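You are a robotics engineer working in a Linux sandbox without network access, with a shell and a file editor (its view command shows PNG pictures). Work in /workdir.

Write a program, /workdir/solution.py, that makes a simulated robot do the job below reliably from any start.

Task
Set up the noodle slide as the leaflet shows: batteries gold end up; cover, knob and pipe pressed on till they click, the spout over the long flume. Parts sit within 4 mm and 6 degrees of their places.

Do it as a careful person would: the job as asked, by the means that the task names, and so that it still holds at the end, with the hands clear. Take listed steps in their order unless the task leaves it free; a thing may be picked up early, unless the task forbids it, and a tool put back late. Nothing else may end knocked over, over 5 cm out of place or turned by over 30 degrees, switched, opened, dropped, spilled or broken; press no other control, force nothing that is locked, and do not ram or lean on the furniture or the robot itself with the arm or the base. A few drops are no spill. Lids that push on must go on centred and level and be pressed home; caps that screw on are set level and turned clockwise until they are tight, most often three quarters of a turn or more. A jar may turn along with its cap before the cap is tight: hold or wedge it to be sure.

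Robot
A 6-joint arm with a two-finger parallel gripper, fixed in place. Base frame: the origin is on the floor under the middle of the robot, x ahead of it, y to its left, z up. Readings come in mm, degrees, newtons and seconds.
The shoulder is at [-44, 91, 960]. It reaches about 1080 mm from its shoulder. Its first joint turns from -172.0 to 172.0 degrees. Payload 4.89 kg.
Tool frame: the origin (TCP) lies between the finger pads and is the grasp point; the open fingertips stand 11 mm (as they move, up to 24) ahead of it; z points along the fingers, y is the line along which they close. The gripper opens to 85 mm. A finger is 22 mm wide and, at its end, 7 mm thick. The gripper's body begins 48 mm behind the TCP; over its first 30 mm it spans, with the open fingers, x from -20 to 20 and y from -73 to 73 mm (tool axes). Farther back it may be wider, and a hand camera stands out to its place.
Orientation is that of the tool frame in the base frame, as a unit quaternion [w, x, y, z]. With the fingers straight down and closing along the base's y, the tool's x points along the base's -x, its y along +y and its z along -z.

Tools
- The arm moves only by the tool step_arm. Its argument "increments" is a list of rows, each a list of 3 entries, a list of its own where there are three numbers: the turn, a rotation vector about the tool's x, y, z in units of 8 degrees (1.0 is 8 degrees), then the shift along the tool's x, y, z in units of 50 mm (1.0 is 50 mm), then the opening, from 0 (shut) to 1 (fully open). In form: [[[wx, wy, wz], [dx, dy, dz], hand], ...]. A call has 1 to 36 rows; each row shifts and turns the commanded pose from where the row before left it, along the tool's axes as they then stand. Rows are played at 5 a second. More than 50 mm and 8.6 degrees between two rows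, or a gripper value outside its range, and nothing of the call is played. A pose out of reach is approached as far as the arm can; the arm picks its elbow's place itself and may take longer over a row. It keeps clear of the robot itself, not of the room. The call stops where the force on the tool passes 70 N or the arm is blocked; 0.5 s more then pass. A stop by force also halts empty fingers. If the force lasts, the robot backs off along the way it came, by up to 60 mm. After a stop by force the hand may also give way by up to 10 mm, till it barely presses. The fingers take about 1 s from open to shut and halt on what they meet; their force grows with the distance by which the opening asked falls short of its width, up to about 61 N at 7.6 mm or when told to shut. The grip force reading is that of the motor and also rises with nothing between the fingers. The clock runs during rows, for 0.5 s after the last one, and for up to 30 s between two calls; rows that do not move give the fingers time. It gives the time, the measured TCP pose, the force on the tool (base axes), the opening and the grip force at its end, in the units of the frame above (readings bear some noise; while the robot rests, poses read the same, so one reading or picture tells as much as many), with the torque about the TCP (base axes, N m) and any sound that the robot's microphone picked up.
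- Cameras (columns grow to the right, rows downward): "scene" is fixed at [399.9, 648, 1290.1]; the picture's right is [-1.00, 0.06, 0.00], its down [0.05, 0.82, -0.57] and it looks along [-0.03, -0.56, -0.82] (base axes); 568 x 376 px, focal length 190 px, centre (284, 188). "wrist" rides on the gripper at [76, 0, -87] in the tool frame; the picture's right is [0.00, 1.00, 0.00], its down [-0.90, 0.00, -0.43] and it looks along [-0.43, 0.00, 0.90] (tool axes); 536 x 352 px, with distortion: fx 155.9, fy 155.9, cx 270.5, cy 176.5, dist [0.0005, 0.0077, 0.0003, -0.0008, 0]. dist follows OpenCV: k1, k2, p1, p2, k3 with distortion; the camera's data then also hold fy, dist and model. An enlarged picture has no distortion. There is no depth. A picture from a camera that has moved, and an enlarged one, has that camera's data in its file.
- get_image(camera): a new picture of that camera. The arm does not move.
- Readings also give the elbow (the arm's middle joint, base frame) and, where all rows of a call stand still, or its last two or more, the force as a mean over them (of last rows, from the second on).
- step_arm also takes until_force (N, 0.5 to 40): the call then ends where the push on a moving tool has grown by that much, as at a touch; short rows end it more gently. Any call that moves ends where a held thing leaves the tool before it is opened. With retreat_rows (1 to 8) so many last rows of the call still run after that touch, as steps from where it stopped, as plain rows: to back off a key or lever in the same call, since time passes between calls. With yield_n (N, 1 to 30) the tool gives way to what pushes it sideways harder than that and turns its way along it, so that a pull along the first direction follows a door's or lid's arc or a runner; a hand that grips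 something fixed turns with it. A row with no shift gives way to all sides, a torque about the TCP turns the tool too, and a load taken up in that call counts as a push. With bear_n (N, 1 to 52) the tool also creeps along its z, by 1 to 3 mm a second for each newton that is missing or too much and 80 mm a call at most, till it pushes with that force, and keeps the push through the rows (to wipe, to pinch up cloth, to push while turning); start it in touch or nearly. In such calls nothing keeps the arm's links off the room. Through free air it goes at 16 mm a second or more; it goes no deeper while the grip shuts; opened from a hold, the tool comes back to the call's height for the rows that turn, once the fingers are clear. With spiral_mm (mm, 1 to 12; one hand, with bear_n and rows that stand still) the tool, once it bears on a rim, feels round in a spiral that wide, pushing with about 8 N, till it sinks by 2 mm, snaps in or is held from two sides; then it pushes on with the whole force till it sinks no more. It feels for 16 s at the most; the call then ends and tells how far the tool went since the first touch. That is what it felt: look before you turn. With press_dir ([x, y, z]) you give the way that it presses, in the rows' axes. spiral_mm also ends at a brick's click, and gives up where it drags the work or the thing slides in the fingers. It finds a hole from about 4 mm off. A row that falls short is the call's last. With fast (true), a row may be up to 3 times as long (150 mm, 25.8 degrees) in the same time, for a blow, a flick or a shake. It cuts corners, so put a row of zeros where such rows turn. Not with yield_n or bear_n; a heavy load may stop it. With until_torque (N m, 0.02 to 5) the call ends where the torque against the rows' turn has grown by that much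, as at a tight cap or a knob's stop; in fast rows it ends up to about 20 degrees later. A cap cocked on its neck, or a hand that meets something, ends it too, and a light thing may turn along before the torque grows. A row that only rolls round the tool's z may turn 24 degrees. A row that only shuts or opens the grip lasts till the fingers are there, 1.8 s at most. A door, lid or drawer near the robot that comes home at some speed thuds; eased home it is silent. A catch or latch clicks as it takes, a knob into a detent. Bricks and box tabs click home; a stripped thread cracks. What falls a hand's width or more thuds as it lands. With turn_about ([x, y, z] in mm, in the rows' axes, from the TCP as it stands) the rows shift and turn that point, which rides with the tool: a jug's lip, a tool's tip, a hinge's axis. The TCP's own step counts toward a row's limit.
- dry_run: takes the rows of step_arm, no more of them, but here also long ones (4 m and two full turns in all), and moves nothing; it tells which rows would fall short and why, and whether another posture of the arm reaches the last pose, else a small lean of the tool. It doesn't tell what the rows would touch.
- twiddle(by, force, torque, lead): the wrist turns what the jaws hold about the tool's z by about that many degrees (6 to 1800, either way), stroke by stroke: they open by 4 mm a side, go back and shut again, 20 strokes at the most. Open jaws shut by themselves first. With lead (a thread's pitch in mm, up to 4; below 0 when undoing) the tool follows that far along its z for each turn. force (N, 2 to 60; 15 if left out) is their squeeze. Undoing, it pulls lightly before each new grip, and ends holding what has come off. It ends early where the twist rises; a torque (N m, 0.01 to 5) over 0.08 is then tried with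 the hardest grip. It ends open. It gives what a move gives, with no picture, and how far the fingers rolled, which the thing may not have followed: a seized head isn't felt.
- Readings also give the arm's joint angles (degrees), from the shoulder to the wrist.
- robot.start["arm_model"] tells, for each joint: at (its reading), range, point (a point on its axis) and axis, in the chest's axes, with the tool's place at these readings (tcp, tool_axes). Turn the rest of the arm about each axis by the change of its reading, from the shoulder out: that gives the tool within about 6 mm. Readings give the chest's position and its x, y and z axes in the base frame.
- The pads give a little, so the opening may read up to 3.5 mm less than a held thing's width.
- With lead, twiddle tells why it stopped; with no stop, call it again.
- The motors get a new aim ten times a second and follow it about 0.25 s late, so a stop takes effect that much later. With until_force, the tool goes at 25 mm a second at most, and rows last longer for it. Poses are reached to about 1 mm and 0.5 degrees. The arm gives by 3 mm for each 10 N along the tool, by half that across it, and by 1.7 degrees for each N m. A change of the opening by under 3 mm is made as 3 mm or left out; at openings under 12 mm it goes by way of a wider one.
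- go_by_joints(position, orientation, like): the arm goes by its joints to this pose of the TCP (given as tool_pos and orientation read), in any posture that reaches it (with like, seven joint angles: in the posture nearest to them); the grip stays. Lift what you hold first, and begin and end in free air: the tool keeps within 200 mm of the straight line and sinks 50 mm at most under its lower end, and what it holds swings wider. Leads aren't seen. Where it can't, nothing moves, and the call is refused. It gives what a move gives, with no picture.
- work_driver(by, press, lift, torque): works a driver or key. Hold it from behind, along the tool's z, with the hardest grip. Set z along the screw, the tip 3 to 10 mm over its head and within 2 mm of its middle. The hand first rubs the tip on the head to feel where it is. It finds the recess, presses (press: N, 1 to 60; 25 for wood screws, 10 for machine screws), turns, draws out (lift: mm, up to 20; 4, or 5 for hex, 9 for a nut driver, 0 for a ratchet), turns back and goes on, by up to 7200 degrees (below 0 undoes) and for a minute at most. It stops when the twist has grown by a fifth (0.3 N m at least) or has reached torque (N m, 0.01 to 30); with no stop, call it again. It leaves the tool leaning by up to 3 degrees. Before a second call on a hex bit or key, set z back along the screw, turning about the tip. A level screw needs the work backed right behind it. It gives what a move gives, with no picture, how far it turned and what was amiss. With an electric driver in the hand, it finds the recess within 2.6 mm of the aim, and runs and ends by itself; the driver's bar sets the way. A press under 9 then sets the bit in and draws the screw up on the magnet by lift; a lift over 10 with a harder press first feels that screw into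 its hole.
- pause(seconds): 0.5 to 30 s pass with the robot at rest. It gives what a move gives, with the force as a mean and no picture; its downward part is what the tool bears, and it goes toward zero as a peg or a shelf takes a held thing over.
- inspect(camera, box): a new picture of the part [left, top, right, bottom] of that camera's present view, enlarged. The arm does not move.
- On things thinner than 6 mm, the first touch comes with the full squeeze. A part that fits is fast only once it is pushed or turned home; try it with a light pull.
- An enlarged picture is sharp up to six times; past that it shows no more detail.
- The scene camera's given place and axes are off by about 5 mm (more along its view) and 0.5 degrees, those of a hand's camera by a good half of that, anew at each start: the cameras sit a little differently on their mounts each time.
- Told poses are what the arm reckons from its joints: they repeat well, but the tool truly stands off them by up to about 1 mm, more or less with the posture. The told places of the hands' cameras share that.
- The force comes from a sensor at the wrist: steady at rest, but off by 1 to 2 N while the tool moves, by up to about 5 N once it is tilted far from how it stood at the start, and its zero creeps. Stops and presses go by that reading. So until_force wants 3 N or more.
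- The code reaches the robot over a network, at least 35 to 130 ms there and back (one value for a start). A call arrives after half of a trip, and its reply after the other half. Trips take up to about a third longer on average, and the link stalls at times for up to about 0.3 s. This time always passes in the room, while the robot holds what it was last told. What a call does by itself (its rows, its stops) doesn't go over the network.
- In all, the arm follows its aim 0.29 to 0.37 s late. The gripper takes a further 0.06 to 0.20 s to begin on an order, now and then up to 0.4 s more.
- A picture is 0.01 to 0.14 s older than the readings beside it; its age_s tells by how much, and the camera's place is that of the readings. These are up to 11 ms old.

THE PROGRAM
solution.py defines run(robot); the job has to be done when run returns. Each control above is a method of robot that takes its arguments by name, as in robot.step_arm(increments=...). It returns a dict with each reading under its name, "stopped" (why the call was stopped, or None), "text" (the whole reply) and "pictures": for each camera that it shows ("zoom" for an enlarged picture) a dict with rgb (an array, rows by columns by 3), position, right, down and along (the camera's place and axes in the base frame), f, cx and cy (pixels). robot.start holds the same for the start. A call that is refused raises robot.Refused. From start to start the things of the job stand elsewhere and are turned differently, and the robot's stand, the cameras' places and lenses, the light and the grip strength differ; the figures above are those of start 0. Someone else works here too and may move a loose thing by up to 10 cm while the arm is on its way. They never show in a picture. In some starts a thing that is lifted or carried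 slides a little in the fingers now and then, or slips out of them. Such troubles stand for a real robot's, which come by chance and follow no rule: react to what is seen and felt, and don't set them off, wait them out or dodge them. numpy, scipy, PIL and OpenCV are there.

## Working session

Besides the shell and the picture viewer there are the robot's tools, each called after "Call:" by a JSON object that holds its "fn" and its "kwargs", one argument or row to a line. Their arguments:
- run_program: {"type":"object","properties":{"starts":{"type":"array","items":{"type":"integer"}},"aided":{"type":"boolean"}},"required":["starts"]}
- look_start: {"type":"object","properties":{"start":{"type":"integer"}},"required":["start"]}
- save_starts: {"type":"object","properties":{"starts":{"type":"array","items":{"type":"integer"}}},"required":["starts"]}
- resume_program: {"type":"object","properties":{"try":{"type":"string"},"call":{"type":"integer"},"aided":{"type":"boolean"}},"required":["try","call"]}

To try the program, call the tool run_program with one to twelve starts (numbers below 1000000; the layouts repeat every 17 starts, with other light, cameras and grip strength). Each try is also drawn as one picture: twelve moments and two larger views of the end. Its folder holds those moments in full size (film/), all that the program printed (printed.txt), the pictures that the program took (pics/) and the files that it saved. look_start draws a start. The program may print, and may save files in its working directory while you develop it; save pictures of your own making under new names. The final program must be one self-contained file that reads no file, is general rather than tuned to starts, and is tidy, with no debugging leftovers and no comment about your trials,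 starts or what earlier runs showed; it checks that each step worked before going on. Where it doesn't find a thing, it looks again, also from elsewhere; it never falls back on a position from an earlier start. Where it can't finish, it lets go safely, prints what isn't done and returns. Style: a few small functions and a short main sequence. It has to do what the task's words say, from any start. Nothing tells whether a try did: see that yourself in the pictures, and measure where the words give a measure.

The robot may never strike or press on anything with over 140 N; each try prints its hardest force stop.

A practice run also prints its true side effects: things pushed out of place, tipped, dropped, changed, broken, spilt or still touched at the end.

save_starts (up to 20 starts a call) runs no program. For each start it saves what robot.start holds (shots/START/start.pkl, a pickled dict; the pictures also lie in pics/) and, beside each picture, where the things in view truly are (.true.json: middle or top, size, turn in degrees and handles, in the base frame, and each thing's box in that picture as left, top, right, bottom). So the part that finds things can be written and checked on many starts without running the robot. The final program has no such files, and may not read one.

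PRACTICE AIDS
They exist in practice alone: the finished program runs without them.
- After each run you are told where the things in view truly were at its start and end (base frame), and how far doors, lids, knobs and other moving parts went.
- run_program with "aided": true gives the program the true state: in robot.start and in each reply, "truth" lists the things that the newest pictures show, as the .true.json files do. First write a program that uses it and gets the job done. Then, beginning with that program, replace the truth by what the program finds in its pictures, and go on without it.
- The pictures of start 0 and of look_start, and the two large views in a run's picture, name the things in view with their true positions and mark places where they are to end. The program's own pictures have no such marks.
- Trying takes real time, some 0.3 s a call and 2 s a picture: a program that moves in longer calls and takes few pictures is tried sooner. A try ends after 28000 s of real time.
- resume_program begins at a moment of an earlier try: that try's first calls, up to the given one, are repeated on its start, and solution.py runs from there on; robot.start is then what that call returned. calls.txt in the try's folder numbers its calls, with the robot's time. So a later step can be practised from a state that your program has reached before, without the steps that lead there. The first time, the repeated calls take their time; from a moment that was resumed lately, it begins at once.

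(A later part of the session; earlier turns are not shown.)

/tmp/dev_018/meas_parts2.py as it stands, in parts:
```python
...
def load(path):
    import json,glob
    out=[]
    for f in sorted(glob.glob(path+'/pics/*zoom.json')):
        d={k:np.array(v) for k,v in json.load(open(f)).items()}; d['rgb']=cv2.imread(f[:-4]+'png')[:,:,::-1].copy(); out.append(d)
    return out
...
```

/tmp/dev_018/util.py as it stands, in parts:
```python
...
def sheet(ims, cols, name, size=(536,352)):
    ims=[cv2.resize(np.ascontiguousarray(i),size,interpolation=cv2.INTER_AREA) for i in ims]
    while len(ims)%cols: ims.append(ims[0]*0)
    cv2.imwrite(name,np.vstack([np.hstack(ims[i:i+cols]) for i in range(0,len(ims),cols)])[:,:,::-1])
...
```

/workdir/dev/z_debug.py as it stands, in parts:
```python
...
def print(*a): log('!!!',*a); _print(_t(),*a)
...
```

```bash
cd /workdir; cat dev/p5_search.py; cat dev/off.py; cat dev/z_debug.py; cat dev/mk.sh
```

```text
# ---------------------------------------------------------------- searching

GRAIN = 5.


def match_flat(views, image_of, around, reach, pattern, half, yaws, grain):
    """Where a pattern, given as a function of x and y, suits the level plane through a point: for each yaw the best
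    score and pose, best first."""
    corner, counts = pose(around - (reach + half, reach + half, 0)), [int(2 * (reach + half) / grain)] * 2
    seen = sum(view.on_plane(np.dstack([image_of(view) * view.free, view.free]), corner, counts, grain)
               for view in views)
    image = seen[..., 0] / (seen[..., 1] + .01)
    steps = np.arange(-half, half + .1, grain)
    patch = np.stack(np.meshgrid(steps, steps, [0.], indexing="ij"), -1)[:, :, 0]
    found = []
    for yaw in yaws:
        template = pattern(*apply(spin(-yaw), patch)[..., :2].transpose(2, 0, 1)).astype(np.float32)
        scores = cv2.matchTemplate(image, template / template.clip(0).sum(), cv2.TM_CCORR)
        at = np.array(np.unravel_index(scores.argmax(), scores.shape)) * grain - reach
        found.append((scores.max(), pose(around + (*at, 0)) @ spin(yaw)))
    return sorted(found, key=lambda entry: -entry[0])


def ring_pattern(x, y):
    rings = [(BASIN_RING, 49), (CUP_RINGS[0], 26), (CUP_RINGS[1], 26)]
    off = np.min([abs(np.hypot(x - cx, y - cy) - radius) for (cx, cy), radius in rings], 0)
    return np.exp(-(off / 4) ** 2) - np.exp(-(off / 12) ** 2) / 3


def board_pattern(x, y):
    outside = np.maximum(abs(x) - 440, abs(y) - 165)
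    return -np.sign(outside) * (abs(outside) < 25)


def search_base(views, around, reach):
    """Poses at which the base's three white rings suit the views, best first."""
    found = [entry for rise in (0, -20, 20)
             for entry in match_flat(views, lambda view: view.rgb.min(2) / 255, around + UP * (20 + rise), reach,
                                     ring_pattern, 200, range(0, 360, 3), 2.5)[:3]]
    return [shifted(T, (0, 0, -19.6)) for _, T in sorted(found, key=lambda entry: -entry[0])]


def search_board(views, base):
    """The pose of the board under the base, with its y pointing away from the robot."""
    _, T = match_flat(views, lambda view: view.colours[WOOD], base[:3, 3], 300, board_pattern, 500,
                      range(-130, -50, 2), 5)[0]
    return T


@cache
def attitudes(kind):
    """For each way in which a part may lie: the turn, points of each of its colours and points beside it, all
    taken from its middle, and the height of that middle over what it rests on."""
    skins = [Shape([p for p in kind.shape.pieces if p.colour == colour]).skin for colour in kind.colours]
    middle, some = kind.shape.skin.mean(0), np.random.default_rng(0).permutation
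    found = []
    for tilt, roll in kind.lies:
        lie = pitch(tilt) @ spin(roll)
        skin = apply(lie, kind.shape.skin - middle)
        footprint = np.ones((80, 80), bool)
        footprint[tuple(np.round(skin[:, :2] / 4 + 40).astype(int).T)] = False
        away = ndimage.distance_transform_edt(footprint) * 4
        beside = (np.argwhere((away > 6) & (away < 12)) - 40) * 4
        beside = beside[np.argsort(heading(beside.T))[np.arange(42) * len(beside) // 42]]
        beside = np.c_[beside, np.full(42, np.quantile(skin[:, 2], .7))]
        own = [apply(lie, some(points)[:60 // len(skins)] - middle) for points in skins]
        turns = 1 if kind.spins == ANY_TURN and tilt % 180 == 0 else int(np.clip(kind.shape.radius / 2.5, 18, 45))
        for yaw in np.arange(turns) * 360 / turns:
            found.append((spin(yaw) @ lie @ pose(-middle), [apply(spin(yaw), points) for points in own],
                          apply(spin(yaw), beside), -np.quantile(skin[:, 2], .15), tilt > 0))
    return found


def colour_shares(views, colours, corner, counts, known):
    """For each colour and each cell of a grid: the share of the views that show this colour there. What the known
    triangles cover isn't counted."""
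    total = np.zeros((*counts, len(colours) + 1), np.float32)
    for view in views:
        free = np.ones_like(view.free)
        for triangle in view.project(known)[0].round().astype(np.int32):
            cv2.fillConvexPoly(free, triangle, 0)
        free = cv2.erode(free, np.ones((5, 5))) * view.free
        brightness = view.rgb.min(2) / 255 if colours == (WHITE,) else 1
        image = np.dstack([*(view.colours[list(colours)] * brightness * free), free])
        for layer in range(counts[2]):
            total[:, :, layer] += view.on_plane(image, corner @ pose(UP * layer * GRAIN), counts, GRAIN)
    return np.moveaxis(total[..., :-1] / np.maximum(total[..., -1:] + .3, 2), -1, 0)


def guesses(kind, views, corner, size, known, count=8):
    """Poses in a box on the table at which a part's colours stand out, on the whole or against every side."""
    pad = int(kind.shape.radius / GRAIN) + 8
    shares = colour_shares(views, kind.colours, corner, (np.array(size) / GRAIN).astype(int), known)
    shares = np.pad(shares, [(0, 0), (pad, pad), (pad, pad), (pad, pad)])
    either = shares.sum(0)
    strides = np.array([either.shape[1] * either.shape[2], either.shape[2], 1])
    nearby = ndimage.uniform_filter(either, 3)
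    cells = np.random.default_rng(0).permutation(np.argwhere(nearby > .45 * nearby.max()))
    heights, found = (cells[:, 2] - pad) * GRAIN, ([], [])

    def at(grid, anchors, points):
        return grid.ravel()[(anchors @ strides)[:, None] + np.round(points / GRAIN).astype(int) @ strides]

    for turn, own, beside, height, is_tipped in attitudes(kind):
        anchors = cells[(heights > height - 3) & (heights < height + 60)][:6000]
        inside = sum(at(grid, anchors, points).mean(1) for grid, points in zip(shares, own)) / len(own)
        inside -= .02 * is_tipped + .004 * np.maximum((anchors[:, 2] - pad) * GRAIN - height - 28, 0)
        sides = at(either, anchors, beside).reshape(-1, 6, 7).mean(2)
        for score, entries in zip((inside - sides.mean(1), inside - sides.max(1)), found):
            entries += [(score[best], corner @ shifted(turn, (anchors[best] - pad) * GRAIN))
                        for best in np.argsort(-score)[:30]]
    return [T for entries in found if entries for T in distinct(kind.shape, entries, count)]


def distinct(shape, entries, count):
    """Of the (score, pose) entries, the best poses that differ clearly from each other."""
    scores, poses = map(np.array, zip(*entries))
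    marks = np.array([apply(T, shape.skin[::len(shape.skin) // 8]) for T in poses])
    left, chosen = scores > scores.max() - .4, []
    while left.any() and len(chosen) < count:
        best = np.flatnonzero(left)[scores[left].argmax()]
        chosen.append(poses[best])
        left &= length(marks - marks[best]).mean(1) > 10 + .15 * shape.radius
    return chosen


def look_alikes(kind, T):
    """Other poses at which a part shows much the same outline."""
    shape, middle = kind.shape, apply(T, kind.shape.middle)
    if kind.spins == ANY_TURN:
        lies = [spin(heading(T[:3, 2]) + turn) @ pitch(90) for turn in range(0, 360, 30)] + [np.eye(4), DOWN]
        return [pose(middle) @ lie @ pose(-shape.middle) for lie in lies]
    axis, core = T[:3, np.ptp(shape.corners, axis=0).argmax()], apply(T, shape.pieces[0].corners.mean(0))
    ends_swapped = [turned(T, UP * 180, middle), T @ TROUGH @ spin(180) @ inverse(TROUGH), T @ spin(180)]
    return [*(turned(T, axis * angle, core) for angle in range(30, 360, 30)), *ends_swapped,
            shifted(T, axis * 4.5), shifted(T, axis * -4.5)]


def best_views(views, point, count=4):
    """The views that show a point largest."""
    showing = [view for view in views if sample(view.free, view.project(point)[0][None])[0] > .5]
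    return sorted(showing, key=lambda view: -view.scale(point))[:count]
import sys,pickle,time,glob; sys.path.insert(0,'/workdir/dev')
from util import sheet
src=''.join(open(f).read() for f in sorted(glob.glob('/workdir/dev/p[0-9]_*.py')))
open('/tmp/sol.py','w').write(src)
exec(compile(src,'/tmp/sol.py','exec'))
np.set_printoptions(suppress=True,linewidth=200)
STARTS=(0,1,2,5,6,7,8,9,10,13,14,15)
def load(i,mount=np.eye(4)):
    T,D=pickle.load(open(f'/workdir/runs/008_start{i}/data.pkl','rb'))
    V=[]; cast=colour_cast(D[0]['rgb'])
    for d in D:
        v=View(d,d['T'],d['w'],mount,cast); v.tag=d['tag']; v.raw=d['rgb']; V.append(v)
    return T,V
def draw(v,items,screens=NO_SCREENS,flip=True):
    im=(v.raw if hasattr(v,'raw') else v.rgb.clip(0,255).astype(np.uint8)).copy()
    for s,T in items:
        for p in v.project(apply(T,outline(s,T,v,screens,900).points))[0]: im[int(round(p[1])),int(round(p[0]))]=(255,0,255)
    return im[::-1,::-1] if flip else im
NAMES={'basin':'noodle basin','strainer':'noodle strainer','pipe':'spout pipe','battery':'pump battery','cup':'dipping cup','knob':'flow knob','cover':'battery cover'}
def layout(i):
    import re
    txt=open('/workdir/layouts.txt').read().split('== ')[i%17+1].split('\n')[1:]; out=[]
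    for l in txt:
        m=re.match(r'\s+([a-z ]+) (\[.*?\]) (\[.*?\]) (\S+) (\S+) ',l)
        if m: out.append(dict(name=m[1],centre=eval(m[2]),yaw=float(m[4]),tilt=float(m[5])))
    return out
def terr(kind,T,TT):
    c=apply(T,kind.shape.middle); t=min([t for t in TT if t['name']==NAMES.get(kind.name,kind.name)],key=lambda t:length(c-t['centre']))
    return length(c-t['centre']),tilt_of(T)-t['tilt'],t
def shots(run):
    D=pickle.load(open(glob.glob(f'/workdir/runs/{run}*/views.pkl')[0],'rb')); return D
def mkview(d,mount=None):
    d=dict(d); d['rgb']=cv2.imdecode(d['rgb'],1); v=View(d,d['T'],d['w'],d['mount'] if mount is None else mount,d['cast']); v.raw=d['rgb']; v.tag=d['tag']; return v
def mkroom(d):
    r=Room.__new__(Room); r.base,r.board,P=d['state']; r.parts=[]; r.installed=[]
    for n,T,h,s,i in P:
        p=Part(KINDS[n],T,h,None,s); r.parts.append(p)
        if i: r.installed.append(p)
    r.arm=Arm.__new__(Arm); r.arm.tool=d['T']; r.arm.opening=r.arm.asked=d['w']; return r
def show(D,idx,state=None,cols=3,size=(536,352),out='/workdir/v.png'):
    ims=[]
    for i in idx:
        r=mkroom(D[min(i+1,len(D)-1) if state is None else state]); it=[x for x in r.things()]
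        if r.held and D[i]['tag'] and D[i]['tag'].startswith(('meas','deli')): it.append((r.held.kind.shape,D[i]['T']@inverse(r.held.hold)))
        v=mkview(D[i]); sc=np.vstack([NO_SCREENS]+[apply(T,s.corners)[s.faces] for s,T in it])
        im=np.ascontiguousarray(draw(v,it,sc)); cv2.putText(im,f"{i} {D[i]['tag']}",(3,14),0,.5,(255,0,0),1); ims.append(im)
    sheet(ims,cols,out,size)
def truthpose(kind,t,roll=0):
    off={'short flume':13.4,'long flume':12.5,'pipe':17.75}.get(kind.name,0)
    h={'battery':25,'pipe':75}.get(kind.name,kind.shape.middle[2])
    R=spin(t['yaw']); return shifted(R,np.array(t['centre'])-apply(R,(off,0,h)))
def crop(v,im,p,half,size=400):
    c=v.project(p)[0]; h=half*v.scale(p); k=size/(2*h)
    M=np.array([[-k,0,size/2+k*c[0]],[0,-k,size/2+k*c[1]]])
    return cv2.warpAffine(im,M,(size,size),flags=cv2.INTER_CUBIC),M
def detail(v,shape,T,screens=NO_SCREENS,size=400,marks=True,label=''):
    im,M=crop(v,v.raw,apply(T,shape.middle),shape.radius*1.25,size)
    L=outline(shape,T,v,screens)
    if len(L.points) and marks:
        gap,w,_,g=edge_terms(shape,T,v,L,1); ok=w*ramp(abs(gap),.5+1.2*g,.3+.5*g)
        for p,o in zip(v.project(apply(T,L.points))[0],ok):
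            q=M@np.r_[p,1]; cv2.circle(im,(int(round(q[0])),int(round(q[1]))),1,(255,0,255) if o<.33 else (255,160,0) if o<.66 else (0,255,255),-1)
    cv2.putText(im,label,(3,14),0,.5,(255,0,0),1)
    return im
def closeups(s):
    D=shots(f'012_start{s}'); TT=layout(s); out=[]
    for i in range(17,62,3):
        k=KINDS[D[i]['tag'][6:]]; V=[mkview(d) for d in D[i:i+3]]
        ts=[t for t in TT if t['name']==NAMES.get(k.name,k.name)]
        t=min(ts,key=lambda t:sum(length(v.project(np.array(t['centre']))[0]-v.size/2) for v in V))
        out.append((k,t,V))
    return mkroom(D[20]),out


# ---- development logging
import pickle, time, traceback
_LOG=[]; _R={}; _SHOT=[]
def _t(): return '%4.0f'%_R.get('t',0)
def _f(T): return None if T is None else (T[:3,3].round(1).tolist(), 'yaw %.1f tilt %.1f'%(heading(T[:3,0]),tilt_of(T)))
import re
def log(*a): _LOG.append(re.sub(r"np\.\w+\((.*?)\)|np\.|'|, None",r'\1',' '.join(map(str,(_t(),'c%d'%_R.get('n',0),*a)))))
_note=Arm.note
def note(s,rep):
    _note(s,rep); _R['t']=rep['t']; _R['n']=_R.get('n',-1)+1; _R['rep']=rep
    if rep.get('heard'): log('   heard',rep['heard'],'F',rep['force'])
    if rep.get('stopped') and 'changed by as much' not in rep['stopped']: log('   stop',rep['stopped'],rep.get('the tool went since the first touch',''))
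    if 'short' in rep['text'] and 'flume' not in rep['text']: log('   TEXT',rep['text'][:200])
Arm.note=note
_view=Arm.view
def view(s,p,h):
    insp=s.robot.inspect; got={}
    class R:
        def inspect(_,**k): got['r']=insp(**k); return got['r']
    r=s.robot; s.robot=R()
    try: v=_view(s,p,h)
    finally: s.robot=r
    _R.setdefault('truth',[]).extend(got['r'].get('truth') or []); _R['n']+=1; z=dict(got['r']['pictures']['zoom']); z['rgb']=cv2.imencode('.jpg',z['rgb'],[cv2.IMWRITE_JPEG_QUALITY,97,cv2.IMWRITE_JPEG_SAMPLING_FACTOR,cv2.IMWRITE_JPEG_SAMPLING_FACTOR_444])[1]
    room=_R['room']
    z.update(T=s.tool,w=s.opening,mount=s.mount,cast=s.cast,tag=_R.get('tag'),t=_R['t'],state=(room.base,room.board,[(q.kind.name,q.pose,q.hold,q.seat,q in room.installed) for q in room.parts]))
    _R['v']=v; v.i=len(_SHOT); _SHOT.append(z); return v
Arm.view=view
def _wrap(name,after):
    f=globals()[name]
    def g(*a,**k):
        old=_R.get('tag'); t0=time.process_time(); n0=len(_SHOT)
        if name in('locate','pick','measure_hold','deliver','survey','review','calibrate','find_lost'): _R['tag']=name+' '+(a[1].kind.name if len(a)>1 and isinstance(a[1],Part) else '')
        try: r=f(*a,**k)
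        finally: _R['tag']=old
        m=after(r,*a,**k)
        if m: log(name,m,'[%.0fs v%d]'%(time.process_time()-t0,n0)); 
        return r
    globals()[name]=g
_fitted=fitted
def fitted(*a):
    r=_fitted(*a); _R['last']=r; return r
def _sh(): return 'share %.2f'%_R['last'].share
_wrap('calibrate',lambda r,room:(_f(room.base),room.arm.mount[:3,3].round(1)))
_wrap('best_match',lambda r,room,p,*a:(p.kind.name,r and (round(r.share,2),apply(r.pose,p.kind.shape.middle).round(1).tolist(),_f(r.pose)[1])))
_wrap('locate',lambda r,room,p,*a:(p.kind.name,_sh(),np.round(misfit(room,p),1).tolist()))
_wrap('drag_out',lambda r,room,p:(p.kind.name,room.arm.tool[:3,3].round(1).tolist()))
_bear=Arm.bear
def bear(s,poses,f,**k):
    a=s.tool; _bear(s,poses,f,**k)
    if not k: log('   bear went',(s.tool-a)[:3,3].round(1).tolist(),'F',s.force.round(1).tolist(),'lean %.0f'%lean_of(a))
Arm.bear=bear
_wrap('pick',lambda r,room,p:p.hold is not None and (p.kind.name,_sh(),'lean %.0f slant %.0f roll %.0f w %.1f'%(lean_of(room.arm.tool),lean_of(p.hold),roll_of(room.arm.tool),room.arm.opening),_R.__setitem__('hold',p.hold)))
_wrap('measure_hold',lambda r,room,p:(r,'share %.2f'%match(p.kind.shape,room.arm.tool@inverse(p.hold),[_R['v']],room.screens(p)).share,(inverse(_R['hold'])@p.hold)[:3,3].round(1).tolist(),turn_of(inverse(_R['hold'])@p.hold).round(1).tolist()))
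_wrap('check_base',lambda r,room,v:(r,_sh(),_f(room.base)))
_wrap('lower',lambda r,room,p,goal,lead:(r,lead,((room.arm.tool@inverse(p.hold))[:3,3]-goal[:3,3]).round(1).tolist(),'lean %.0f'%lean_of(room.arm.tool)))
_wrap('review',lambda r,room:[(p.kind.name[:8],np.round(misfit(room,p),1).tolist(),p in room.installed) for p in room.parts])
_feel=Arm.feel
def feel(s,goal,*a):
    r=_feel(s,goal,*a)
    if r and (_R.get('tag') or '').startswith('deliver'): log('   touch at %.1f'%(s.tool[2,3]-goal[2,3]-6),'F',s.force.round(0).tolist())
    return r
Arm.feel=feel
_wrap('press_home',lambda r,room,p:(p.kind.name,p.has_clicked))
_wrap('deliver',lambda r,room,p:None)
_grip=Arm.grip
def grip(s,o):
    _grip(s,o)
    if o<=0 or abs(s.opening-s.asked)>.6 and o>s.opening: log('   grip asked %.1f reads %.1f'%(s.asked,s.opening))
Arm.grip=grip
_print=print
def print(*a): log('!!!',*a); _print(_t(),*a)
_init=Room.__init__
def init(s,r): _R['room']=s; _init(s,r)
Room.__init__=init
_run=run
def run(robot):
    try: _run(robot)
    except Exception: log(traceback.format_exc()); _print(traceback.format_exc()[-700:])
    finally:
        open('log.txt','w').write('\n'.join(_LOG)+'\n'); pickle.dump(_SHOT,open('views.pkl','wb')); _print('cpu %.0f, %d pictures'%(time.process_time(),len(_SHOT)))
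cd /workdir; cat dev/p[0-9]_*.py > solution.py; [ "$1" = final ] || cat dev/z_debug.py >> solution.py; python3 -m py_compile solution.py && wc -l solution.py
```

```bash
cd /workdir; cat dev/p6_robot.py dev/p7_look.py
```

```text
# ---------------------------------------------------------------- the robot's controls

class Arm:
    """The robot's controls in terms of poses, with its newest readings."""

    def __init__(self, robot):
        self.robot, self.asked, self.clicks = robot, FULL_OPENING, 0
        self.lens = robot.start["pictures"]["wrist"]
        self.mount, self.cast = np.eye(4), None
        self.note(robot.start)

    def note(self, reply):
        w, x, y, z = reply["orientation"]
        self.tool = pose(reply["tool_pos"], Rotation.from_quat([x, y, z, w]).as_rotvec(degrees=True))
        self.opening, self.force = reply["gripper_width"], np.array(reply.get("mean force", reply["force"]))
        self.clicks += "snap" in str(reply.get("heard"))

    @property
    def is_pinching(self):
        return self.opening > (self.asked + 1.5 if self.asked else .5)

    def play(self, poses, **options):
        """Goes through the poses. Tells why the robot stopped, if it did."""
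        steps = [inverse(a) @ b for a, b in zip([self.tool, *poses], poses)]
        hand = self.asked / FULL_OPENING
        rows = [[(turn_of(step) / 8).tolist(), (step[:3, 3] / 50).tolist(), hand] for step in steps]
        for first in range(0, len(rows), 36):
            try:
                reply = self.robot.step_arm(increments=rows[first:first + 36], **options)
            except self.robot.Refused as refusal:
                raise Trouble(f"a move was refused: {refusal}") from refusal
            self.note(reply)
            if reply["stopped"]:
                return reply["stopped"]
        return None

    def move(self, *goals, stride=45):
        """Goes through free air by way of the goals, and comes to rest at the last."""
        for _ in range(3):
            poses = [T for a, b in zip([self.tool, *goals], goals) for T in way(a, b, stride, 8)]
            stop = self.play(poses + poses[-1:] * 2)
            if stop:
                raise Trouble(f"the arm {stop}")
            goals = goals[-1:]
            off = length(self.tool[:3, 3] - goals[0][:3, 3])
            if off < 2:
                return
        if off > 6:
            raise FellShort("the arm fell short of its pose")

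    def feel(self, goal, force=4, stride=2):
        """Creeps to the goal or till it touches something. Tells whether it did."""
        stop = self.play(way(self.tool, goal, stride), until_force=force)
        if stop and "the force on the tool changed" not in stop:
            raise Trouble(f"the arm {stop}")
        return bool(stop)

    def bear(self, poses, force, **options):
        """Goes through the poses, bearing down with this force."""
        self.play(poses, bear_n=force, press_dir=(-UP @ self.tool[:3, :3]).tolist(), **options)

    def grip(self, opening):
        self.asked = float(np.clip(opening, 0, FULL_OPENING))
        self.play([self.tool])

    def rest(self):
        self.play([self.tool] * 2)

    def view(self, point, half):
        """A picture that reaches at least half to each side of the point, as far as the camera allows."""
        whole = np.array(self.lens["rgb"].shape[1::-1])
        local = apply(inverse(self.tool @ CAMERA), point)
        zoom = self.lens["f"] / max(local[2], 20)
        size = whole / 2 * np.clip(2 * half * zoom / whole[1], 1 / 6, 1)
        centre = np.clip(local[:2] * zoom + (self.lens["cx"], self.lens["cy"]), size, whole - size)
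        box = np.r_[centre - size, centre + size].clip(0, np.tile(whole, 2)).tolist()
        picture = self.robot.inspect(camera="wrist", box=box)["pictures"]["zoom"]
        if self.cast is None:
            self.cast = colour_cast(picture["rgb"])
        return View(picture, self.tool, self.opening, self.mount, self.cast)


# ---------------------------------------------------------------- what is where

# In the board's frame: the table, the board, the side wall, the leaflets at the back, and the room that parts take up.
FURNITURE = np.array([[(-1500, -205, -800), (700, 900, -BOARD_THICKNESS)], [(-440, -165, -50), (440, 165, 0)],
                      [(650, -1500, -800), (900, 900, 1500)], [(-450, 375, -50), (450, 900, 290)]])
PARTS_SPACE = np.array([[(-640, -250, -BOARD_THICKNESS), (520, 220, 158)]])
LEAFLET_PLACE = pose((0, 184, 0), (-30, 0, 0))
LEAFLET_STAND = np.array([[(-216, 0, -20), (216, 25, 295)], [(-145, 0, -20), (145, 250, 295)]])
LATTICE = np.array(list(product(np.linspace(0, 1, 4), np.linspace(0, 1, 3), np.linspace(0, 1, 8))))


def gap_between(points, boxes, limit=30.):
    """How far the points keep off the boxes, up to the limit."""
    points, boxes = np.array(points.T, np.float32, order="C"), boxes[..., None].astype(np.float32)
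    near = points[:, ((points > boxes.min((0, 1)) - limit) & (points < boxes.max((0, 1)) + limit)).all(0)].copy("C")
    return float(np.maximum(boxes[:, 0] - near, near - boxes[:, 1]).max(1).min(initial=limit))


@dataclass(eq=False)
class Part:
    """A part lies at its pose, or was taken from its origin and is held, with hold as the tool's pose in its frame.
    With neither it is lost, and was last known to be near its trace."""
    kind: Kind
    pose: np.ndarray = None
    hold: np.ndarray = None
    trace: np.ndarray = None
    seat: np.ndarray = None
    origin: np.ndarray = None
    has_clicked: bool = False
    deliveries: int = 0
    misses: list = field(default_factory=list)

    @property
    def middle(self):
        return apply(self.pose, self.kind.shape.middle)

    def lose(self, trace):
        self.pose, self.hold, self.trace = None, None, trace


class Room:
    """The robot and all that it knows of its surroundings."""

    def __init__(self, robot):
        self.arm = Arm(robot)
        self.parts = [Part(kind) for kind in KINDS.values() for name, _ in STEPS if name == kind.name]
        self.installed = []
        self.base = self.board = None
        self.is_base_lost = False

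    @property
    def held(self):
        return next((part for part in self.parts if part.hold is not None), None)

    @property
    def lost(self):
        return [part for part in self.parts if part.pose is None and part.hold is None]

    def shift_base(self, T):
        for part in self.installed:
            part.pose = T @ inverse(self.base) @ part.pose
        self.base = T

    def things(self, but=None):
        found = [(part.kind.shape, part.pose) for part in self.parts if part.pose is not None and part is not but]
        return found + [(BASE, self.base)] * (but is not BASE and self.base is not None)

    @property
    def leaflet(self):
        return LEAFLET, self.board @ LEAFLET_PLACE

    def screens(self, but=None, colours=COLOURS):
        """The triangles of all things but one."""
        things = [*self.things(but), self.leaflet]
        if self.held and self.held is not but:
            things.append((self.held.kind.shape, self.arm.tool @ inverse(self.held.hold)))
        return np.vstack([apply(T, shape.corners)[shape.faces[np.isin(shape.face_colours, colours)]]
                          for shape, T in things])

    def clearance(self, T, boxes, but=None):
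        """How far boxes, given in the frame T, keep off the furniture and all things but one."""
        points = apply(T, (boxes[:, :1] + LATTICE * (boxes[:, 1:] - boxes[:, :1])).reshape(-1, 3))
        solid = np.r_[FURNITURE, PARTS_SPACE] if self.lost else FURNITURE
        gaps = [gap_between(apply(inverse(self.board), points), solid),
                gap_between(apply(inverse(self.board @ LEAFLET_PLACE), points), LEAFLET_STAND)]
        for shape, at in self.things(but):
            local = inverse(T) @ at
            if gap_between(apply(local, [shape.middle]), boxes, 500) < shape.radius + 30:
                gaps.append(gap_between(apply(local, shape.skin), boxes))
        return min(gaps)

    def hand_clearance(self, tool, opening, but=None):
        joints = apply(inverse(tool), wrist(tool)[0])
        return self.clearance(tool, np.r_[hand_boxes(opening), np.stack([joints - 58, joints + 58], 1)], but)

    def load_clearance(self, tool):
        own = self.clearance(tool @ inverse(self.held.hold), self.held.kind.shape.box[None])
        return min(own, self.hand_clearance(tool, self.arm.opening))

    def travel(self, goal):
        """Takes the empty hand to the goal on the lowest straight way that is clear."""
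        start, opening = self.arm.tool, max(self.arm.opening, self.arm.asked)
        for margin, height in product((18, 4), min(start[2, 3], goal[2, 3]) + np.arange(0, 400, 20)):
            first, last = (shifted(T, UP * max(0, height - T[2, 3])) for T in (start, goal))
            route = [within_reach(T) for T in [first, *way(first, last)]]
            if all(self.hand_clearance(T, opening) > margin for T in route):
                return self.arm.move(route[0], *route, route[-1], goal)
        raise Trouble("no clear way for the hand")

    def carry(self, goal):
        """Takes the held part to the goal gently, keeping close over whatever lies on the way."""
        line = [self.arm.tool, *way(self.arm.tool, goal, 15, 4)]
        ends, stations = (line[0][2, 3], goal[2, 3]), np.arange(len(line))
        heights = np.r_[ends[0], np.full(len(line) - 2, min(ends)), ends[1]]

        @cache
        def at(station, height):
            tool = within_reach(shifted(line[station], UP * (height - line[station][2, 3])))
            return tool, self.load_clearance(tool)

        for _ in range(100):
            heights = (heights - 15 * abs(stations[:, None] - stations)).max(1)
            route, gaps = zip(*map(at, stations, heights))
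            if min(gaps) > 14:
                return self.arm.move(*route, goal, stride=22)
            heights += [(gap <= 14) * (18 - gap) for gap in gaps]
        raise Trouble(f"no clear way for the {self.held.kind.name}")


# ---------------------------------------------------------------- looking

SURE, NEW_FIND, BASE_SURE = .38, .45, .5
SIGHT = pitch(8) @ DOWN @ pose(-CAMERA[:3, 3])
CLOSE_LOOKS = [(-60, 55), (0, 85), (60, 55)]
SEAT_LOOKS = [*CLOSE_LOOKS, (0, 45)]


def ray(azimuth, slope):
    return (spin(azimuth) @ pitch(slope))[:3, 0]


def sighting(point, direction, distance, yaw):
    """The tool's pose at which the camera looks along a direction at a point, past the fingers."""
    return pose(point - direction * distance, turn_onto(-UP, direction)) @ spin(yaw) @ SIGHT


def viewpoint(room, point, wanted, roll, distance, taken):
    """The free pose from which the camera sees the point most nearly as wanted, and otherwise than before."""
    directions = [wanted] + [ray(azimuth, slope) for azimuth in range(0, 360, 20) for slope in (80, 68, 56, 44)]
    directions = [d for d in directions if all(angle_between(d, point - view.camera[:3, 3]) > 20 for view in taken)]
    options = [(angle_between(d, wanted) / 10 + 4 * abs(far - 1) + abs(yaw) / 40, d, distance * far, roll + yaw)
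               for d, far, yaw in product(directions, (1, .8, 1.25, 1.6), (0, -40, 40))]
    for _, direction, far, yaw in sorted(options, key=lambda option: option[0]):
        tool = sighting(point, direction, far, yaw)
        if reachable(tool) and room.hand_clearance(tool, FULL_OPENING) > 25:
            return tool
    raise Trouble("no place to look from")


def look(room, point, half, looks, distance, rolls=repeat(0)):
    """Views of a point, one for each (azimuth, slope) of the looks."""
    views = []
    room.arm.asked = FULL_OPENING
    for (azimuth, slope), roll in zip(looks, rolls):
        with suppress(FellShort):
            room.travel(viewpoint(room, point, ray(azimuth, slope), roll, distance, views))
        views.append(room.arm.view(point, half))
    return views


def varied(looks, attempt):
    """The looks as they are at first, and from other sides at later attempts."""
    return [(azimuth + (0, 35, -35)[attempt % 3], slope - 8 * (attempt % 2)) for azimuth, slope in looks]


def spot_base(room):
    """Finds the base from high above, and takes the board to lie under it."""
    arm = room.arm
    for ahead, aside in [(600, 200), (600, -100), (600, 450), (750, 200), (480, 200)]:
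        around = np.array([ahead, aside, 745.])
        high = within_reach(sighting(around, ray(0, 78), 500, 0))
        arm.move(within_reach(shifted(arm.tool, UP * max(0, high[2, 3] - arm.tool[2, 3]))), high)
        views = [arm.view(around, 330)]
        best = max((fitted(BASE, T, views, NO_SCREENS, 8, LEVEL) for T in search_base(views, around, 350)),
                   key=lambda found: found.worth)
        if best.share > SURE:
            room.base, room.board = best.pose, pose(best.pose[:3, 3]) @ spin(-90)
            return views
    raise Trouble("the base isn't to be seen")


def calibrate(room):
    """Measures the base, and with it how the camera truly sits on the hand."""
    views = spot_base(room)
    for attempt in range(3):
        looks = varied([(0, 45), (70, 55), (150, 75), (0, 85), (-120, 75), (-70, 55), (-10, 65)], attempt)
        views += look(room, room.base[:3, 3] + UP * 20, 150, looks, 340, (0, 50, 110, 0, -110, -50, 0))
        for reach in (12, 3):
            room.base = fit(BASE, room.base, views, NO_SCREENS, reach, LEVEL, calibrate=True)
        if match(BASE, room.base, views, NO_SCREENS).share > BASE_SURE:
            room.arm.mount = inverse(views[0].told) @ views[0].camera
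            return
        views = spot_base(room)
    raise Trouble("the base can't be measured")


def survey(room, attempt):
    """Views of the whole board, which is measured in them."""
    views = []
    for station, along in enumerate((440, 220, 0, -220, -460)):
        looks = varied([(0, 88), (0, 58)], attempt)[::(-1) ** station]
        views += look(room, apply(room.board, (along, -25, 10)), 240, looks, 430)
    board = fitted(BOARD, search_board(views, room.base), views, room.screens(), 8, STANDING)
    if board.share > SURE:
        room.board = board.pose
    return views


def upright(room, T):
    """The nearest pose at which a part stands on the board or, beside that, on the table."""
    x, y, z = apply(inverse(room.board), T[:3, 3])
    rise = -z - BOARD_THICKNESS * (abs(x) > 440 or abs(y) > 165)
    return shifted(turned(T, turn_onto(T[:3, 2], UP), T[:3, 3]), UP * rise)


def is_standing(room, shape, T):
    return tilt_of(T) < 400 / shape.radius and abs(upright(room, T)[2, 3] - T[2, 3]) < 4.5


def settled(room, part, T, views, screens, reach):
    """The match near a pose, at which the part can rest: standing if it nearly does, a flume on both its feet."""
    shape, views = part.kind.shape, best_views(views, apply(T, part.kind.shape.middle))
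    if shape in (SHORT_FLUME, LONG_FLUME) and tilt_of(T) < 35:
        T = turned(T, T[:3, 0] * -heading(T[2, 2:0:-1]), apply(T, UP * 48))
        T = fit(shape, T, views, screens, reach, (20, 20, 20, .01, 20, 20), T[:3, :3])
    else:
        T = fit(shape, T, views, screens, reach)
    if is_standing(room, shape, T):
        return fitted(shape, upright(room, T), views, screens, 3, STANDING)
    return match(shape, T, views, screens)


def best_match(room, part, views, box, expected=()):
    """The best match for a part within a box of the board's frame, or None. Standing upright is likeliest."""
    kind, screens = part.kind, room.screens(part)
    others = KDTree(np.vstack([apply(T, shape.skin) for shape, T in room.things(part)]))

    def worth(found):
        is_taken = (others.query(apply(found.pose, kind.shape.skin[::7]))[0] < 2.5).mean() > .35
        return found.worth + .05 * found.lines * is_standing(room, kind.shape, found.pose) - 1e4 * is_taken

    def best_of(starts, reach):
        stood_up = [fit(kind.shape, upright(room, T), best_views(views, T[:3, 3]), screens, 10, STANDING)
                    for T in starts if tilt_of(T) < 10]
        return max((settled(room, part, T, views, screens, reach) for T in starts + stood_up), key=worth, default=None)

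    known = room.screens(part, kind.colours)
    best = best_of([*expected, *guesses(kind, views, room.board @ pose(box[0]), box[1] - box[0], known)], 8)
    for _ in range(3):
        if best is None or kind.spins == ANY_TURN and is_standing(room, kind.shape, best.pose):
            break
        rival = best_of(look_alikes(kind, best.pose), 5)
        if worth(rival) < worth(best) + .01 * best.lines:
            break
        best = rival
    return best if best and best.share > NEW_FIND and worth(best) > 0 else None


def box_round(room, point, half):
    x, y, _ = apply(inverse(room.board), point)
    return np.array([(x - half, y - half, -BOARD_THICKNESS), (x + half, y + half, 220)])


def find_lost(room):
    """Looks for the base if it has moved, and for the lost parts near their traces and over the whole board in turn."""
    if room.is_base_lost:
        find_base(room)
    for attempt in range(6):
        if not room.lost:
            return
        trace = room.lost[0].trace
        if attempt % 2 == 0 and trace is not None:
            around = np.r_[trace[:2], room.board[2, 3] + 25]
            views, box = look(room, around, 180, varied(CLOSE_LOOKS, attempt // 2), 380), box_round(room, around, 200)
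        else:
            views, box = survey(room, attempt), PARTS_SPACE[0]
        check_others(room, views)
        for part in room.lost:
            found = best_match(room, part, views, box)
            part.pose = found and found.pose
    if room.lost:
        raise Trouble(f"the {room.lost[0].kind.name} isn't to be found")


def check_others(room, views, but=None):
    """Measures the loose parts in view again; those that aren't where they were count as lost."""
    for part in room.parts:
        if part.pose is None or part is but or part in room.installed:
            continue
        showing = best_views(views, part.middle)
        if len(showing) > 1 and match(part.kind.shape, part.pose, showing, room.screens(part)).share < SURE:
            found = settled(room, part, part.pose, showing, room.screens(part), 6)
            if found.share > SURE:
                part.pose = found.pose
            elif found.lines > part.kind.shape.radius * 3:
                part.lose(part.middle)


def check_base(room, views):
    """Measures the base again. Tells whether it is where it was; if not, it counts as lost."""
    found = fitted(BASE, room.base, views, room.screens(BASE), 4, (8, 8, .7, .01, .01, 3))
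    room.is_base_lost = found.share < BASE_SURE
    if not room.is_base_lost:
        room.shift_base(found.pose)
    return not room.is_base_lost


def find_base(room):
    for attempt in range(3):
        views = look(room, room.base[:3, 3], 240, varied(CLOSE_LOOKS, attempt), 450)
        starts = [room.base, *search_base(views, room.base[:3, 3], 130)]
        best = max((fitted(BASE, T, views, NO_SCREENS, 8, LEVEL) for T in starts), key=lambda found: found.worth)
        if best.share > .3:
            room.shift_base(best.pose)
            if check_base(room, views):
                return
    raise Trouble("the base isn't to be found")


def misfit(room, part):
    """How far a part is off its seat, in mm and in degrees."""
    error = inverse(room.base @ part.seat) @ part.pose
    twist = 0 if part.kind.spins == ANY_TURN else min(abs(wrapped(heading(error[:3, 0]) - s)) for s in part.kind.spins)
    middle = (0, 0, part.kind.shape.middle[2])
    return length(apply(error, middle) - middle), max(tilt_of(error), twist)


def is_seated(room, part):
    """A part is judged more strictly while it is still easy to put right."""
    distance, angle = misfit(room, part)
    if part.has_clicked or part in room.installed:
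        return distance < 3.6 and angle < 5.3
    return distance < 3 and angle < 3.5


def locate(room, part, attempt):
    """Measures a part from close by, and checks what lies round it."""
    find_lost(room)
    shape, expected, is_on_base = part.kind.shape, part.middle, misfit(room, part)[0] < 30
    half = shape.radius + (50 if is_on_base else 100)
    looks = varied(SEAT_LOOKS if is_on_base else CLOSE_LOOKS, attempt)
    views = look(room, expected, half, looks, max(280, 2.2 * half))
    if is_on_base and not check_base(room, views):
        raise Trouble("the base isn't where it was")
    check_others(room, views, part)
    found = fitted(shape, part.pose, views, room.screens(part), 4, (5, 5, 5, 4, 4, 4))
    if not (is_on_base and found.share > SURE):
        found = best_match(room, part, views, box_round(room, expected, half + 10), [part.pose])
    if found is None:
        part.lose(expected)
    else:
        part.pose = found.pose
    if room.lost or length(part.middle - expected) > 30:
        raise Trouble(f"the {[*room.lost, part][0].kind.name} isn't where it was")


def review(room):
    """Looks the whole slide over. A part that isn't in its seat no longer counts as installed."""
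    for attempt in range(3):
        find_lost(room)
        views = look(room, room.base[:3, 3] + UP * 60, 170, varied(SEAT_LOOKS, attempt), 380)
        if check_base(room, views):
            break
    for part in [part for part in room.installed if part.kind.name not in COVERED]:
        found = fitted(part.kind.shape, part.pose, views, room.screens(part), 4, (5, 5, 5, 4, 4, 4))
        part.pose = found.pose
        if found.share < SURE or not is_seated(room, part):
            room.installed.remove(part)
```

```bash
cd /workdir; export OMP_NUM_THREADS=1; python3 - <<'E'
import pickle,glob,numpy as np,cv2,os
out=[]
for d in sorted(glob.glob('shots/*/start.pkl')):
    s=int(d.split('/')[1]); D=pickle.load(open(d,'rb'))
    w=D['pictures']['wrist']['rgb'].astype(np.float32); 
    out.append((s,w.reshape(-1,3).mean(0),np.abs(cv2.Laplacian(cv2.GaussianBlur(w.mean(2),(0,0),.7),cv2.CV_32F)).mean()/w.mean(),(w.max(2)>250).mean()))
pickle.dump(out,open('/tmp/light.pkl','wb'))
print(len(out))
rb=sorted(out,key=lambda e:e[1][0]/e[1][2])
for e in rb[:6]+rb[-14:]: print(e[0],(e[1]/e[1].mean()).round(2),e[1].mean().round(),round(e[2],4),round(e[3],3))
E
```

```text
177
7 [1.06 1.   0.95] 150.0 0.0377 0.042
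1006 [1.05 1.02 0.93] 149.0 0.0329 0.016
15 [1.07 1.   0.93] 124.0 0.0482 0.031
10 [1.06 1.02 0.92] 129.0 0.0292 0.0
1153 [1.08 1.   0.92] 138.0 0.0441 0.001
1085 [1.07 1.02 0.91] 103.0 0.0322 0.0
1044 [1.29 0.97 0.74] 110.0 0.0308 0.001
1017 [1.3  0.95 0.74] 113.0 0.0464 0.06
1033 [1.32 0.95 0.73] 113.0 0.0463 0.019
1037 [1.34 0.93 0.73] 118.0 0.0496 0.005
1093 [1.34 0.94 0.72] 120.0 0.0491 0.042
1079 [1.34 0.95 0.71] 115.0 0.0305 0.031
1130 [1.35 0.94 0.71] 102.0 0.0322 0.009
1045 [1.37 0.92 0.71] 109.0 0.0469 0.032
0 [1.37 0.92 0.71] 108.0 0.0498 0.038
1131 [1.36 0.94 0.7 ] 115.0 0.054 0.057
1054 [1.37 0.94 0.69] 104.0 0.034 0.0
1078 [1.37 0.94 0.69] 117.0 0.04 0.034
1084 [1.38 0.93 0.68] 113.0 0.0366 0.004
93 [1.46 0.9  0.64] 104.0 0.0517 0.036
```

```bash
cd /workdir; export OMP_NUM_THREADS=1; python3 - <<'E'
import pickle,glob,numpy as np,cv2,os,sys
sys.path.insert(0,'dev')
from util import sheet
out=pickle.load(open('/tmp/light.pkl','rb'))
by={}
for e in out: by.setdefault(e[0]%17,[]).append(e)
rel=[]
for l,es in by.items():
    m=np.median([e[1] for e in es],0); b=np.median([e[2] for e in es])
    print(l,len(es),(m/m.mean()).round(2),m.mean().round())
    for e in es: r=e[1]/m; rel.append((e[0],r/r.mean(),r.mean(),e[2]/b,e[3]))
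for name,key in (('red/blue',lambda e:e[1][0]/e[1][2]),('green',lambda e:e[1][1]),('bright',lambda e:e[2]),('sharp',lambda e:e[3]),('clipped',lambda e:e[4])):
    s=sorted(rel,key=key); print(name,[(e[0],round(float(key(e)),2)) for e in s[:7]],'...',[(e[0],round(float(key(e)),2)) for e in s[-7:]])
pickle.dump(rel,open('/tmp/rel.pkl','wb'))
s=sorted(rel,key=lambda e:e[1][0]/e[1][2])
ims=[]
for e in s[:3]+s[-6:]:
    im=pickle.load(open(f'shots/{e[0]}/start.pkl','rb'))['pictures']['wrist']['rgb'].copy(); cv2.putText(im,str(e[0]),(3,20),0,.7,(0,0,255),2); ims.append(im)
sheet(ims,3,'v.png',(536,352))
E
```

```text
0 11 [1.32 0.93 0.75] 119.0
1 11 [1.22 0.97 0.8 ] 121.0
10 10 [1.14 0.99 0.87] 128.0
15 11 [1.17 0.98 0.85] 123.0
16 11 [1.2  0.98 0.82] 114.0
2 11 [1.17 1.   0.83] 123.0
3 11 [1.13 1.   0.88] 125.0
4 10 [1.12 1.   0.88] 127.0
5 10 [1.18 0.99 0.83] 124.0
6 10 [1.19 0.97 0.85] 119.0
7 10 [1.23 0.96 0.8 ] 121.0
8 11 [1.24 0.95 0.81] 115.0
9 10 [1.16 1.   0.84] 129.0
11 10 [1.16 0.99 0.85] 122.0
12 10 [1.14 0.98 0.88] 117.0
13 10 [1.27 0.96 0.78] 114.0
14 10 [1.2  0.97 0.83] 117.0
red/blue [(7, 0.73), (1139, 0.76), (1027, 0.79), (1003, 0.8), (1138, 0.81), (1153, 0.81), (1085, 0.82)] ... [(1045, 1.25), (1069, 1.27), (1078, 1.29), (1093, 1.33), (1024, 1.35), (1131, 1.41), (93, 1.47)]
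green [(1131, 0.96), (1126, 0.96), (1093, 0.97), (1048, 0.97), (1087, 0.97), (1005, 0.97), (1144, 0.97)] ... [(1128, 1.04), (1049, 1.04), (1086, 1.04), (1134, 1.04), (1003, 1.04), (1096, 1.04), (1071, 1.05)]
bright [(1049, 0.71), (1111, 0.73), (1132, 0.75), (1001, 0.77), (1052, 0.77), (1071, 0.8), (3, 0.81)] ... [(11, 1.22), (1043, 1.22), (1107, 1.22), (1118, 1.22), (1009, 1.26), (7, 1.27), (1073, 1.3)]
sharp [(1077, 0.62), (1145, 0.64), (13, 0.66), (1081, 0.68), (1113, 0.68), (1068, 0.68), (1046, 0.69)] ... [(1131, 1.33), (1128, 1.34), (15, 1.36), (1083, 1.39), (1, 1.4), (1110, 1.41), (1001, 1.79)]
clipped [(1054, 0.0), (1071, 0.0), (1021, 0.0), (1055, 0.0), (1072, 0.0), (10, 0.0), (1098, 0.0)] ... [(1140, 0.14), (11, 0.14), (1124, 0.16), (1114, 0.17), (1125, 0.18), (1126, 0.19), (1073, 0.3)]
```

View /workdir/v.png

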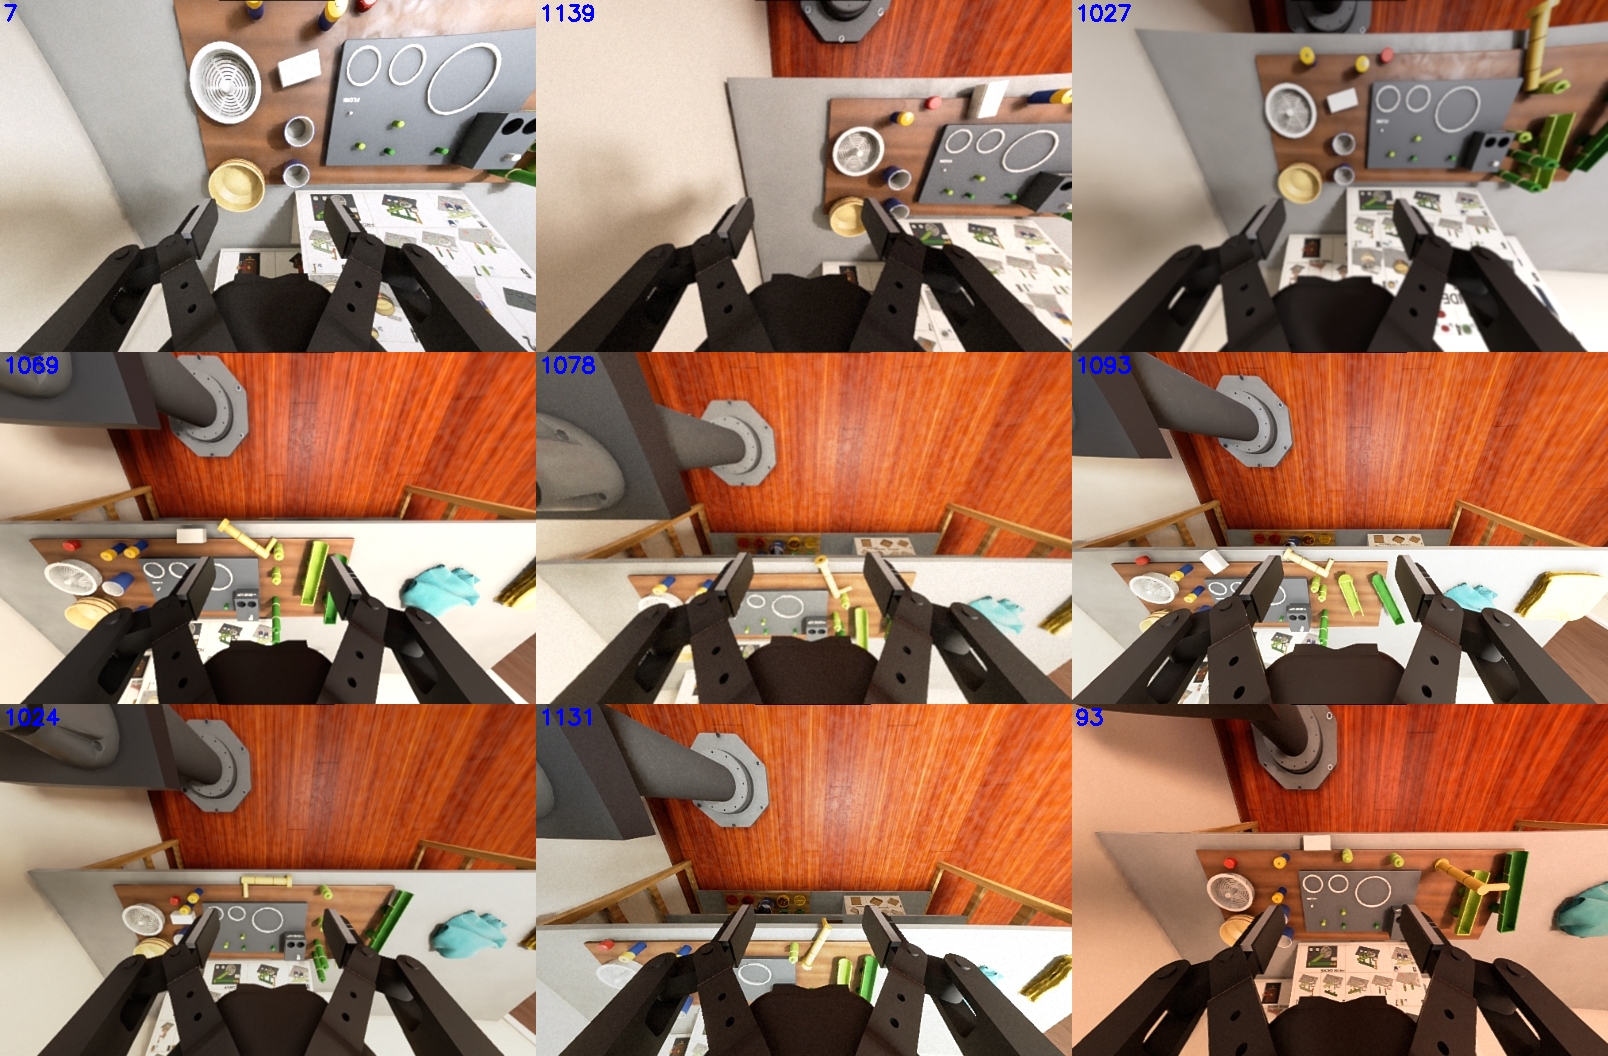

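```bash
cd /workdir; export OMP_NUM_THREADS=1; python3 - <<'E'
import pickle,glob,numpy as np,cv2,os,sys
sys.path.insert(0,'dev')
from util import sheet
def cast(rgb):
    p=cv2.GaussianBlur(rgb.astype(np.float32),(0,0),1).reshape(-1,3); top=p.max(1)
    p=p[(top>80)&(top<245)]; c=np.ones(3)
    for _ in range(4):
        q=p/c; s=q.min(1)/q.max(1)
        k=p[s>=np.quantile(s,.7)]; c=np.median(k/k.mean(1,keepdims=True),0)
    return c
rel=[]
for d in sorted(glob.glob('shots/*/start.pkl')):
    s=int(d.split('/')[1]); D=pickle.load(open(d,'rb'))
    rel.append((s,cast(D['pictures']['wrist']['rgb']),cast(D['pictures']['scene']['rgb'])))
for name,key in (('red/blue',lambda e:e[1][0]/e[1][2]),('green',lambda e:e[1][1]),('scene r/b',lambda e:e[2][0]/e[2][2])):
    s=sorted(rel,key=key); print(name,[(e[0],round(float(key(e)),2)) for e in s[:7]],'...',[(e[0],round(float(key(e)),2)) for e in s[-9:]])
s=sorted(rel,key=lambda e:e[1][0]/e[1][2])
ims=[]
for n in [e[0] for e in s[:3]+s[-4:-1]]+[1049,1111,1001,1073,1126,1077]:
    im=pickle.load(open(f'shots/{n}/start.pkl','rb'))['pictures']['wrist']['rgb'].copy(); cv2.putText(im,str(n),(3,20),0,.7,(0,0,255),2); ims.append(im)
sheet(ims,3,'v.png',(536,352))
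E
```

```text
red/blue [(1023, 0.93), (1066, 0.95), (1132, 0.96), (1121, 0.97), (1087, 0.97), (15, 0.99), (1051, 0.99)] ... [(0, 1.22), (1067, 1.22), (1149, 1.22), (1104, 1.23), (1110, 1.24), (1018, 1.24), (1114, 1.24), (1002, 1.35), (93, 1.61)]
green [(93, 0.96), (1147, 0.99), (1083, 0.99), (1156, 0.99), (1149, 0.99), (1126, 0.99), (1125, 0.99)] ... [(1099, 1.02), (1137, 1.03), (1066, 1.03), (1082, 1.03), (1071, 1.03), (1086, 1.03), (1106, 1.03), (1074, 1.03), (1110, 1.03)]
scene r/b [(1082, 0.95), (10, 0.96), (1053, 0.97), (1112, 0.98), (1132, 0.98), (1138, 0.99), (6, 1.0)] ... [(1120, 1.2), (1073, 1.2), (1121, 1.21), (1067, 1.21), (1016, 1.22), (1133, 1.23), (1002, 1.24), (1055, 1.25), (1089, 1.26)]
```

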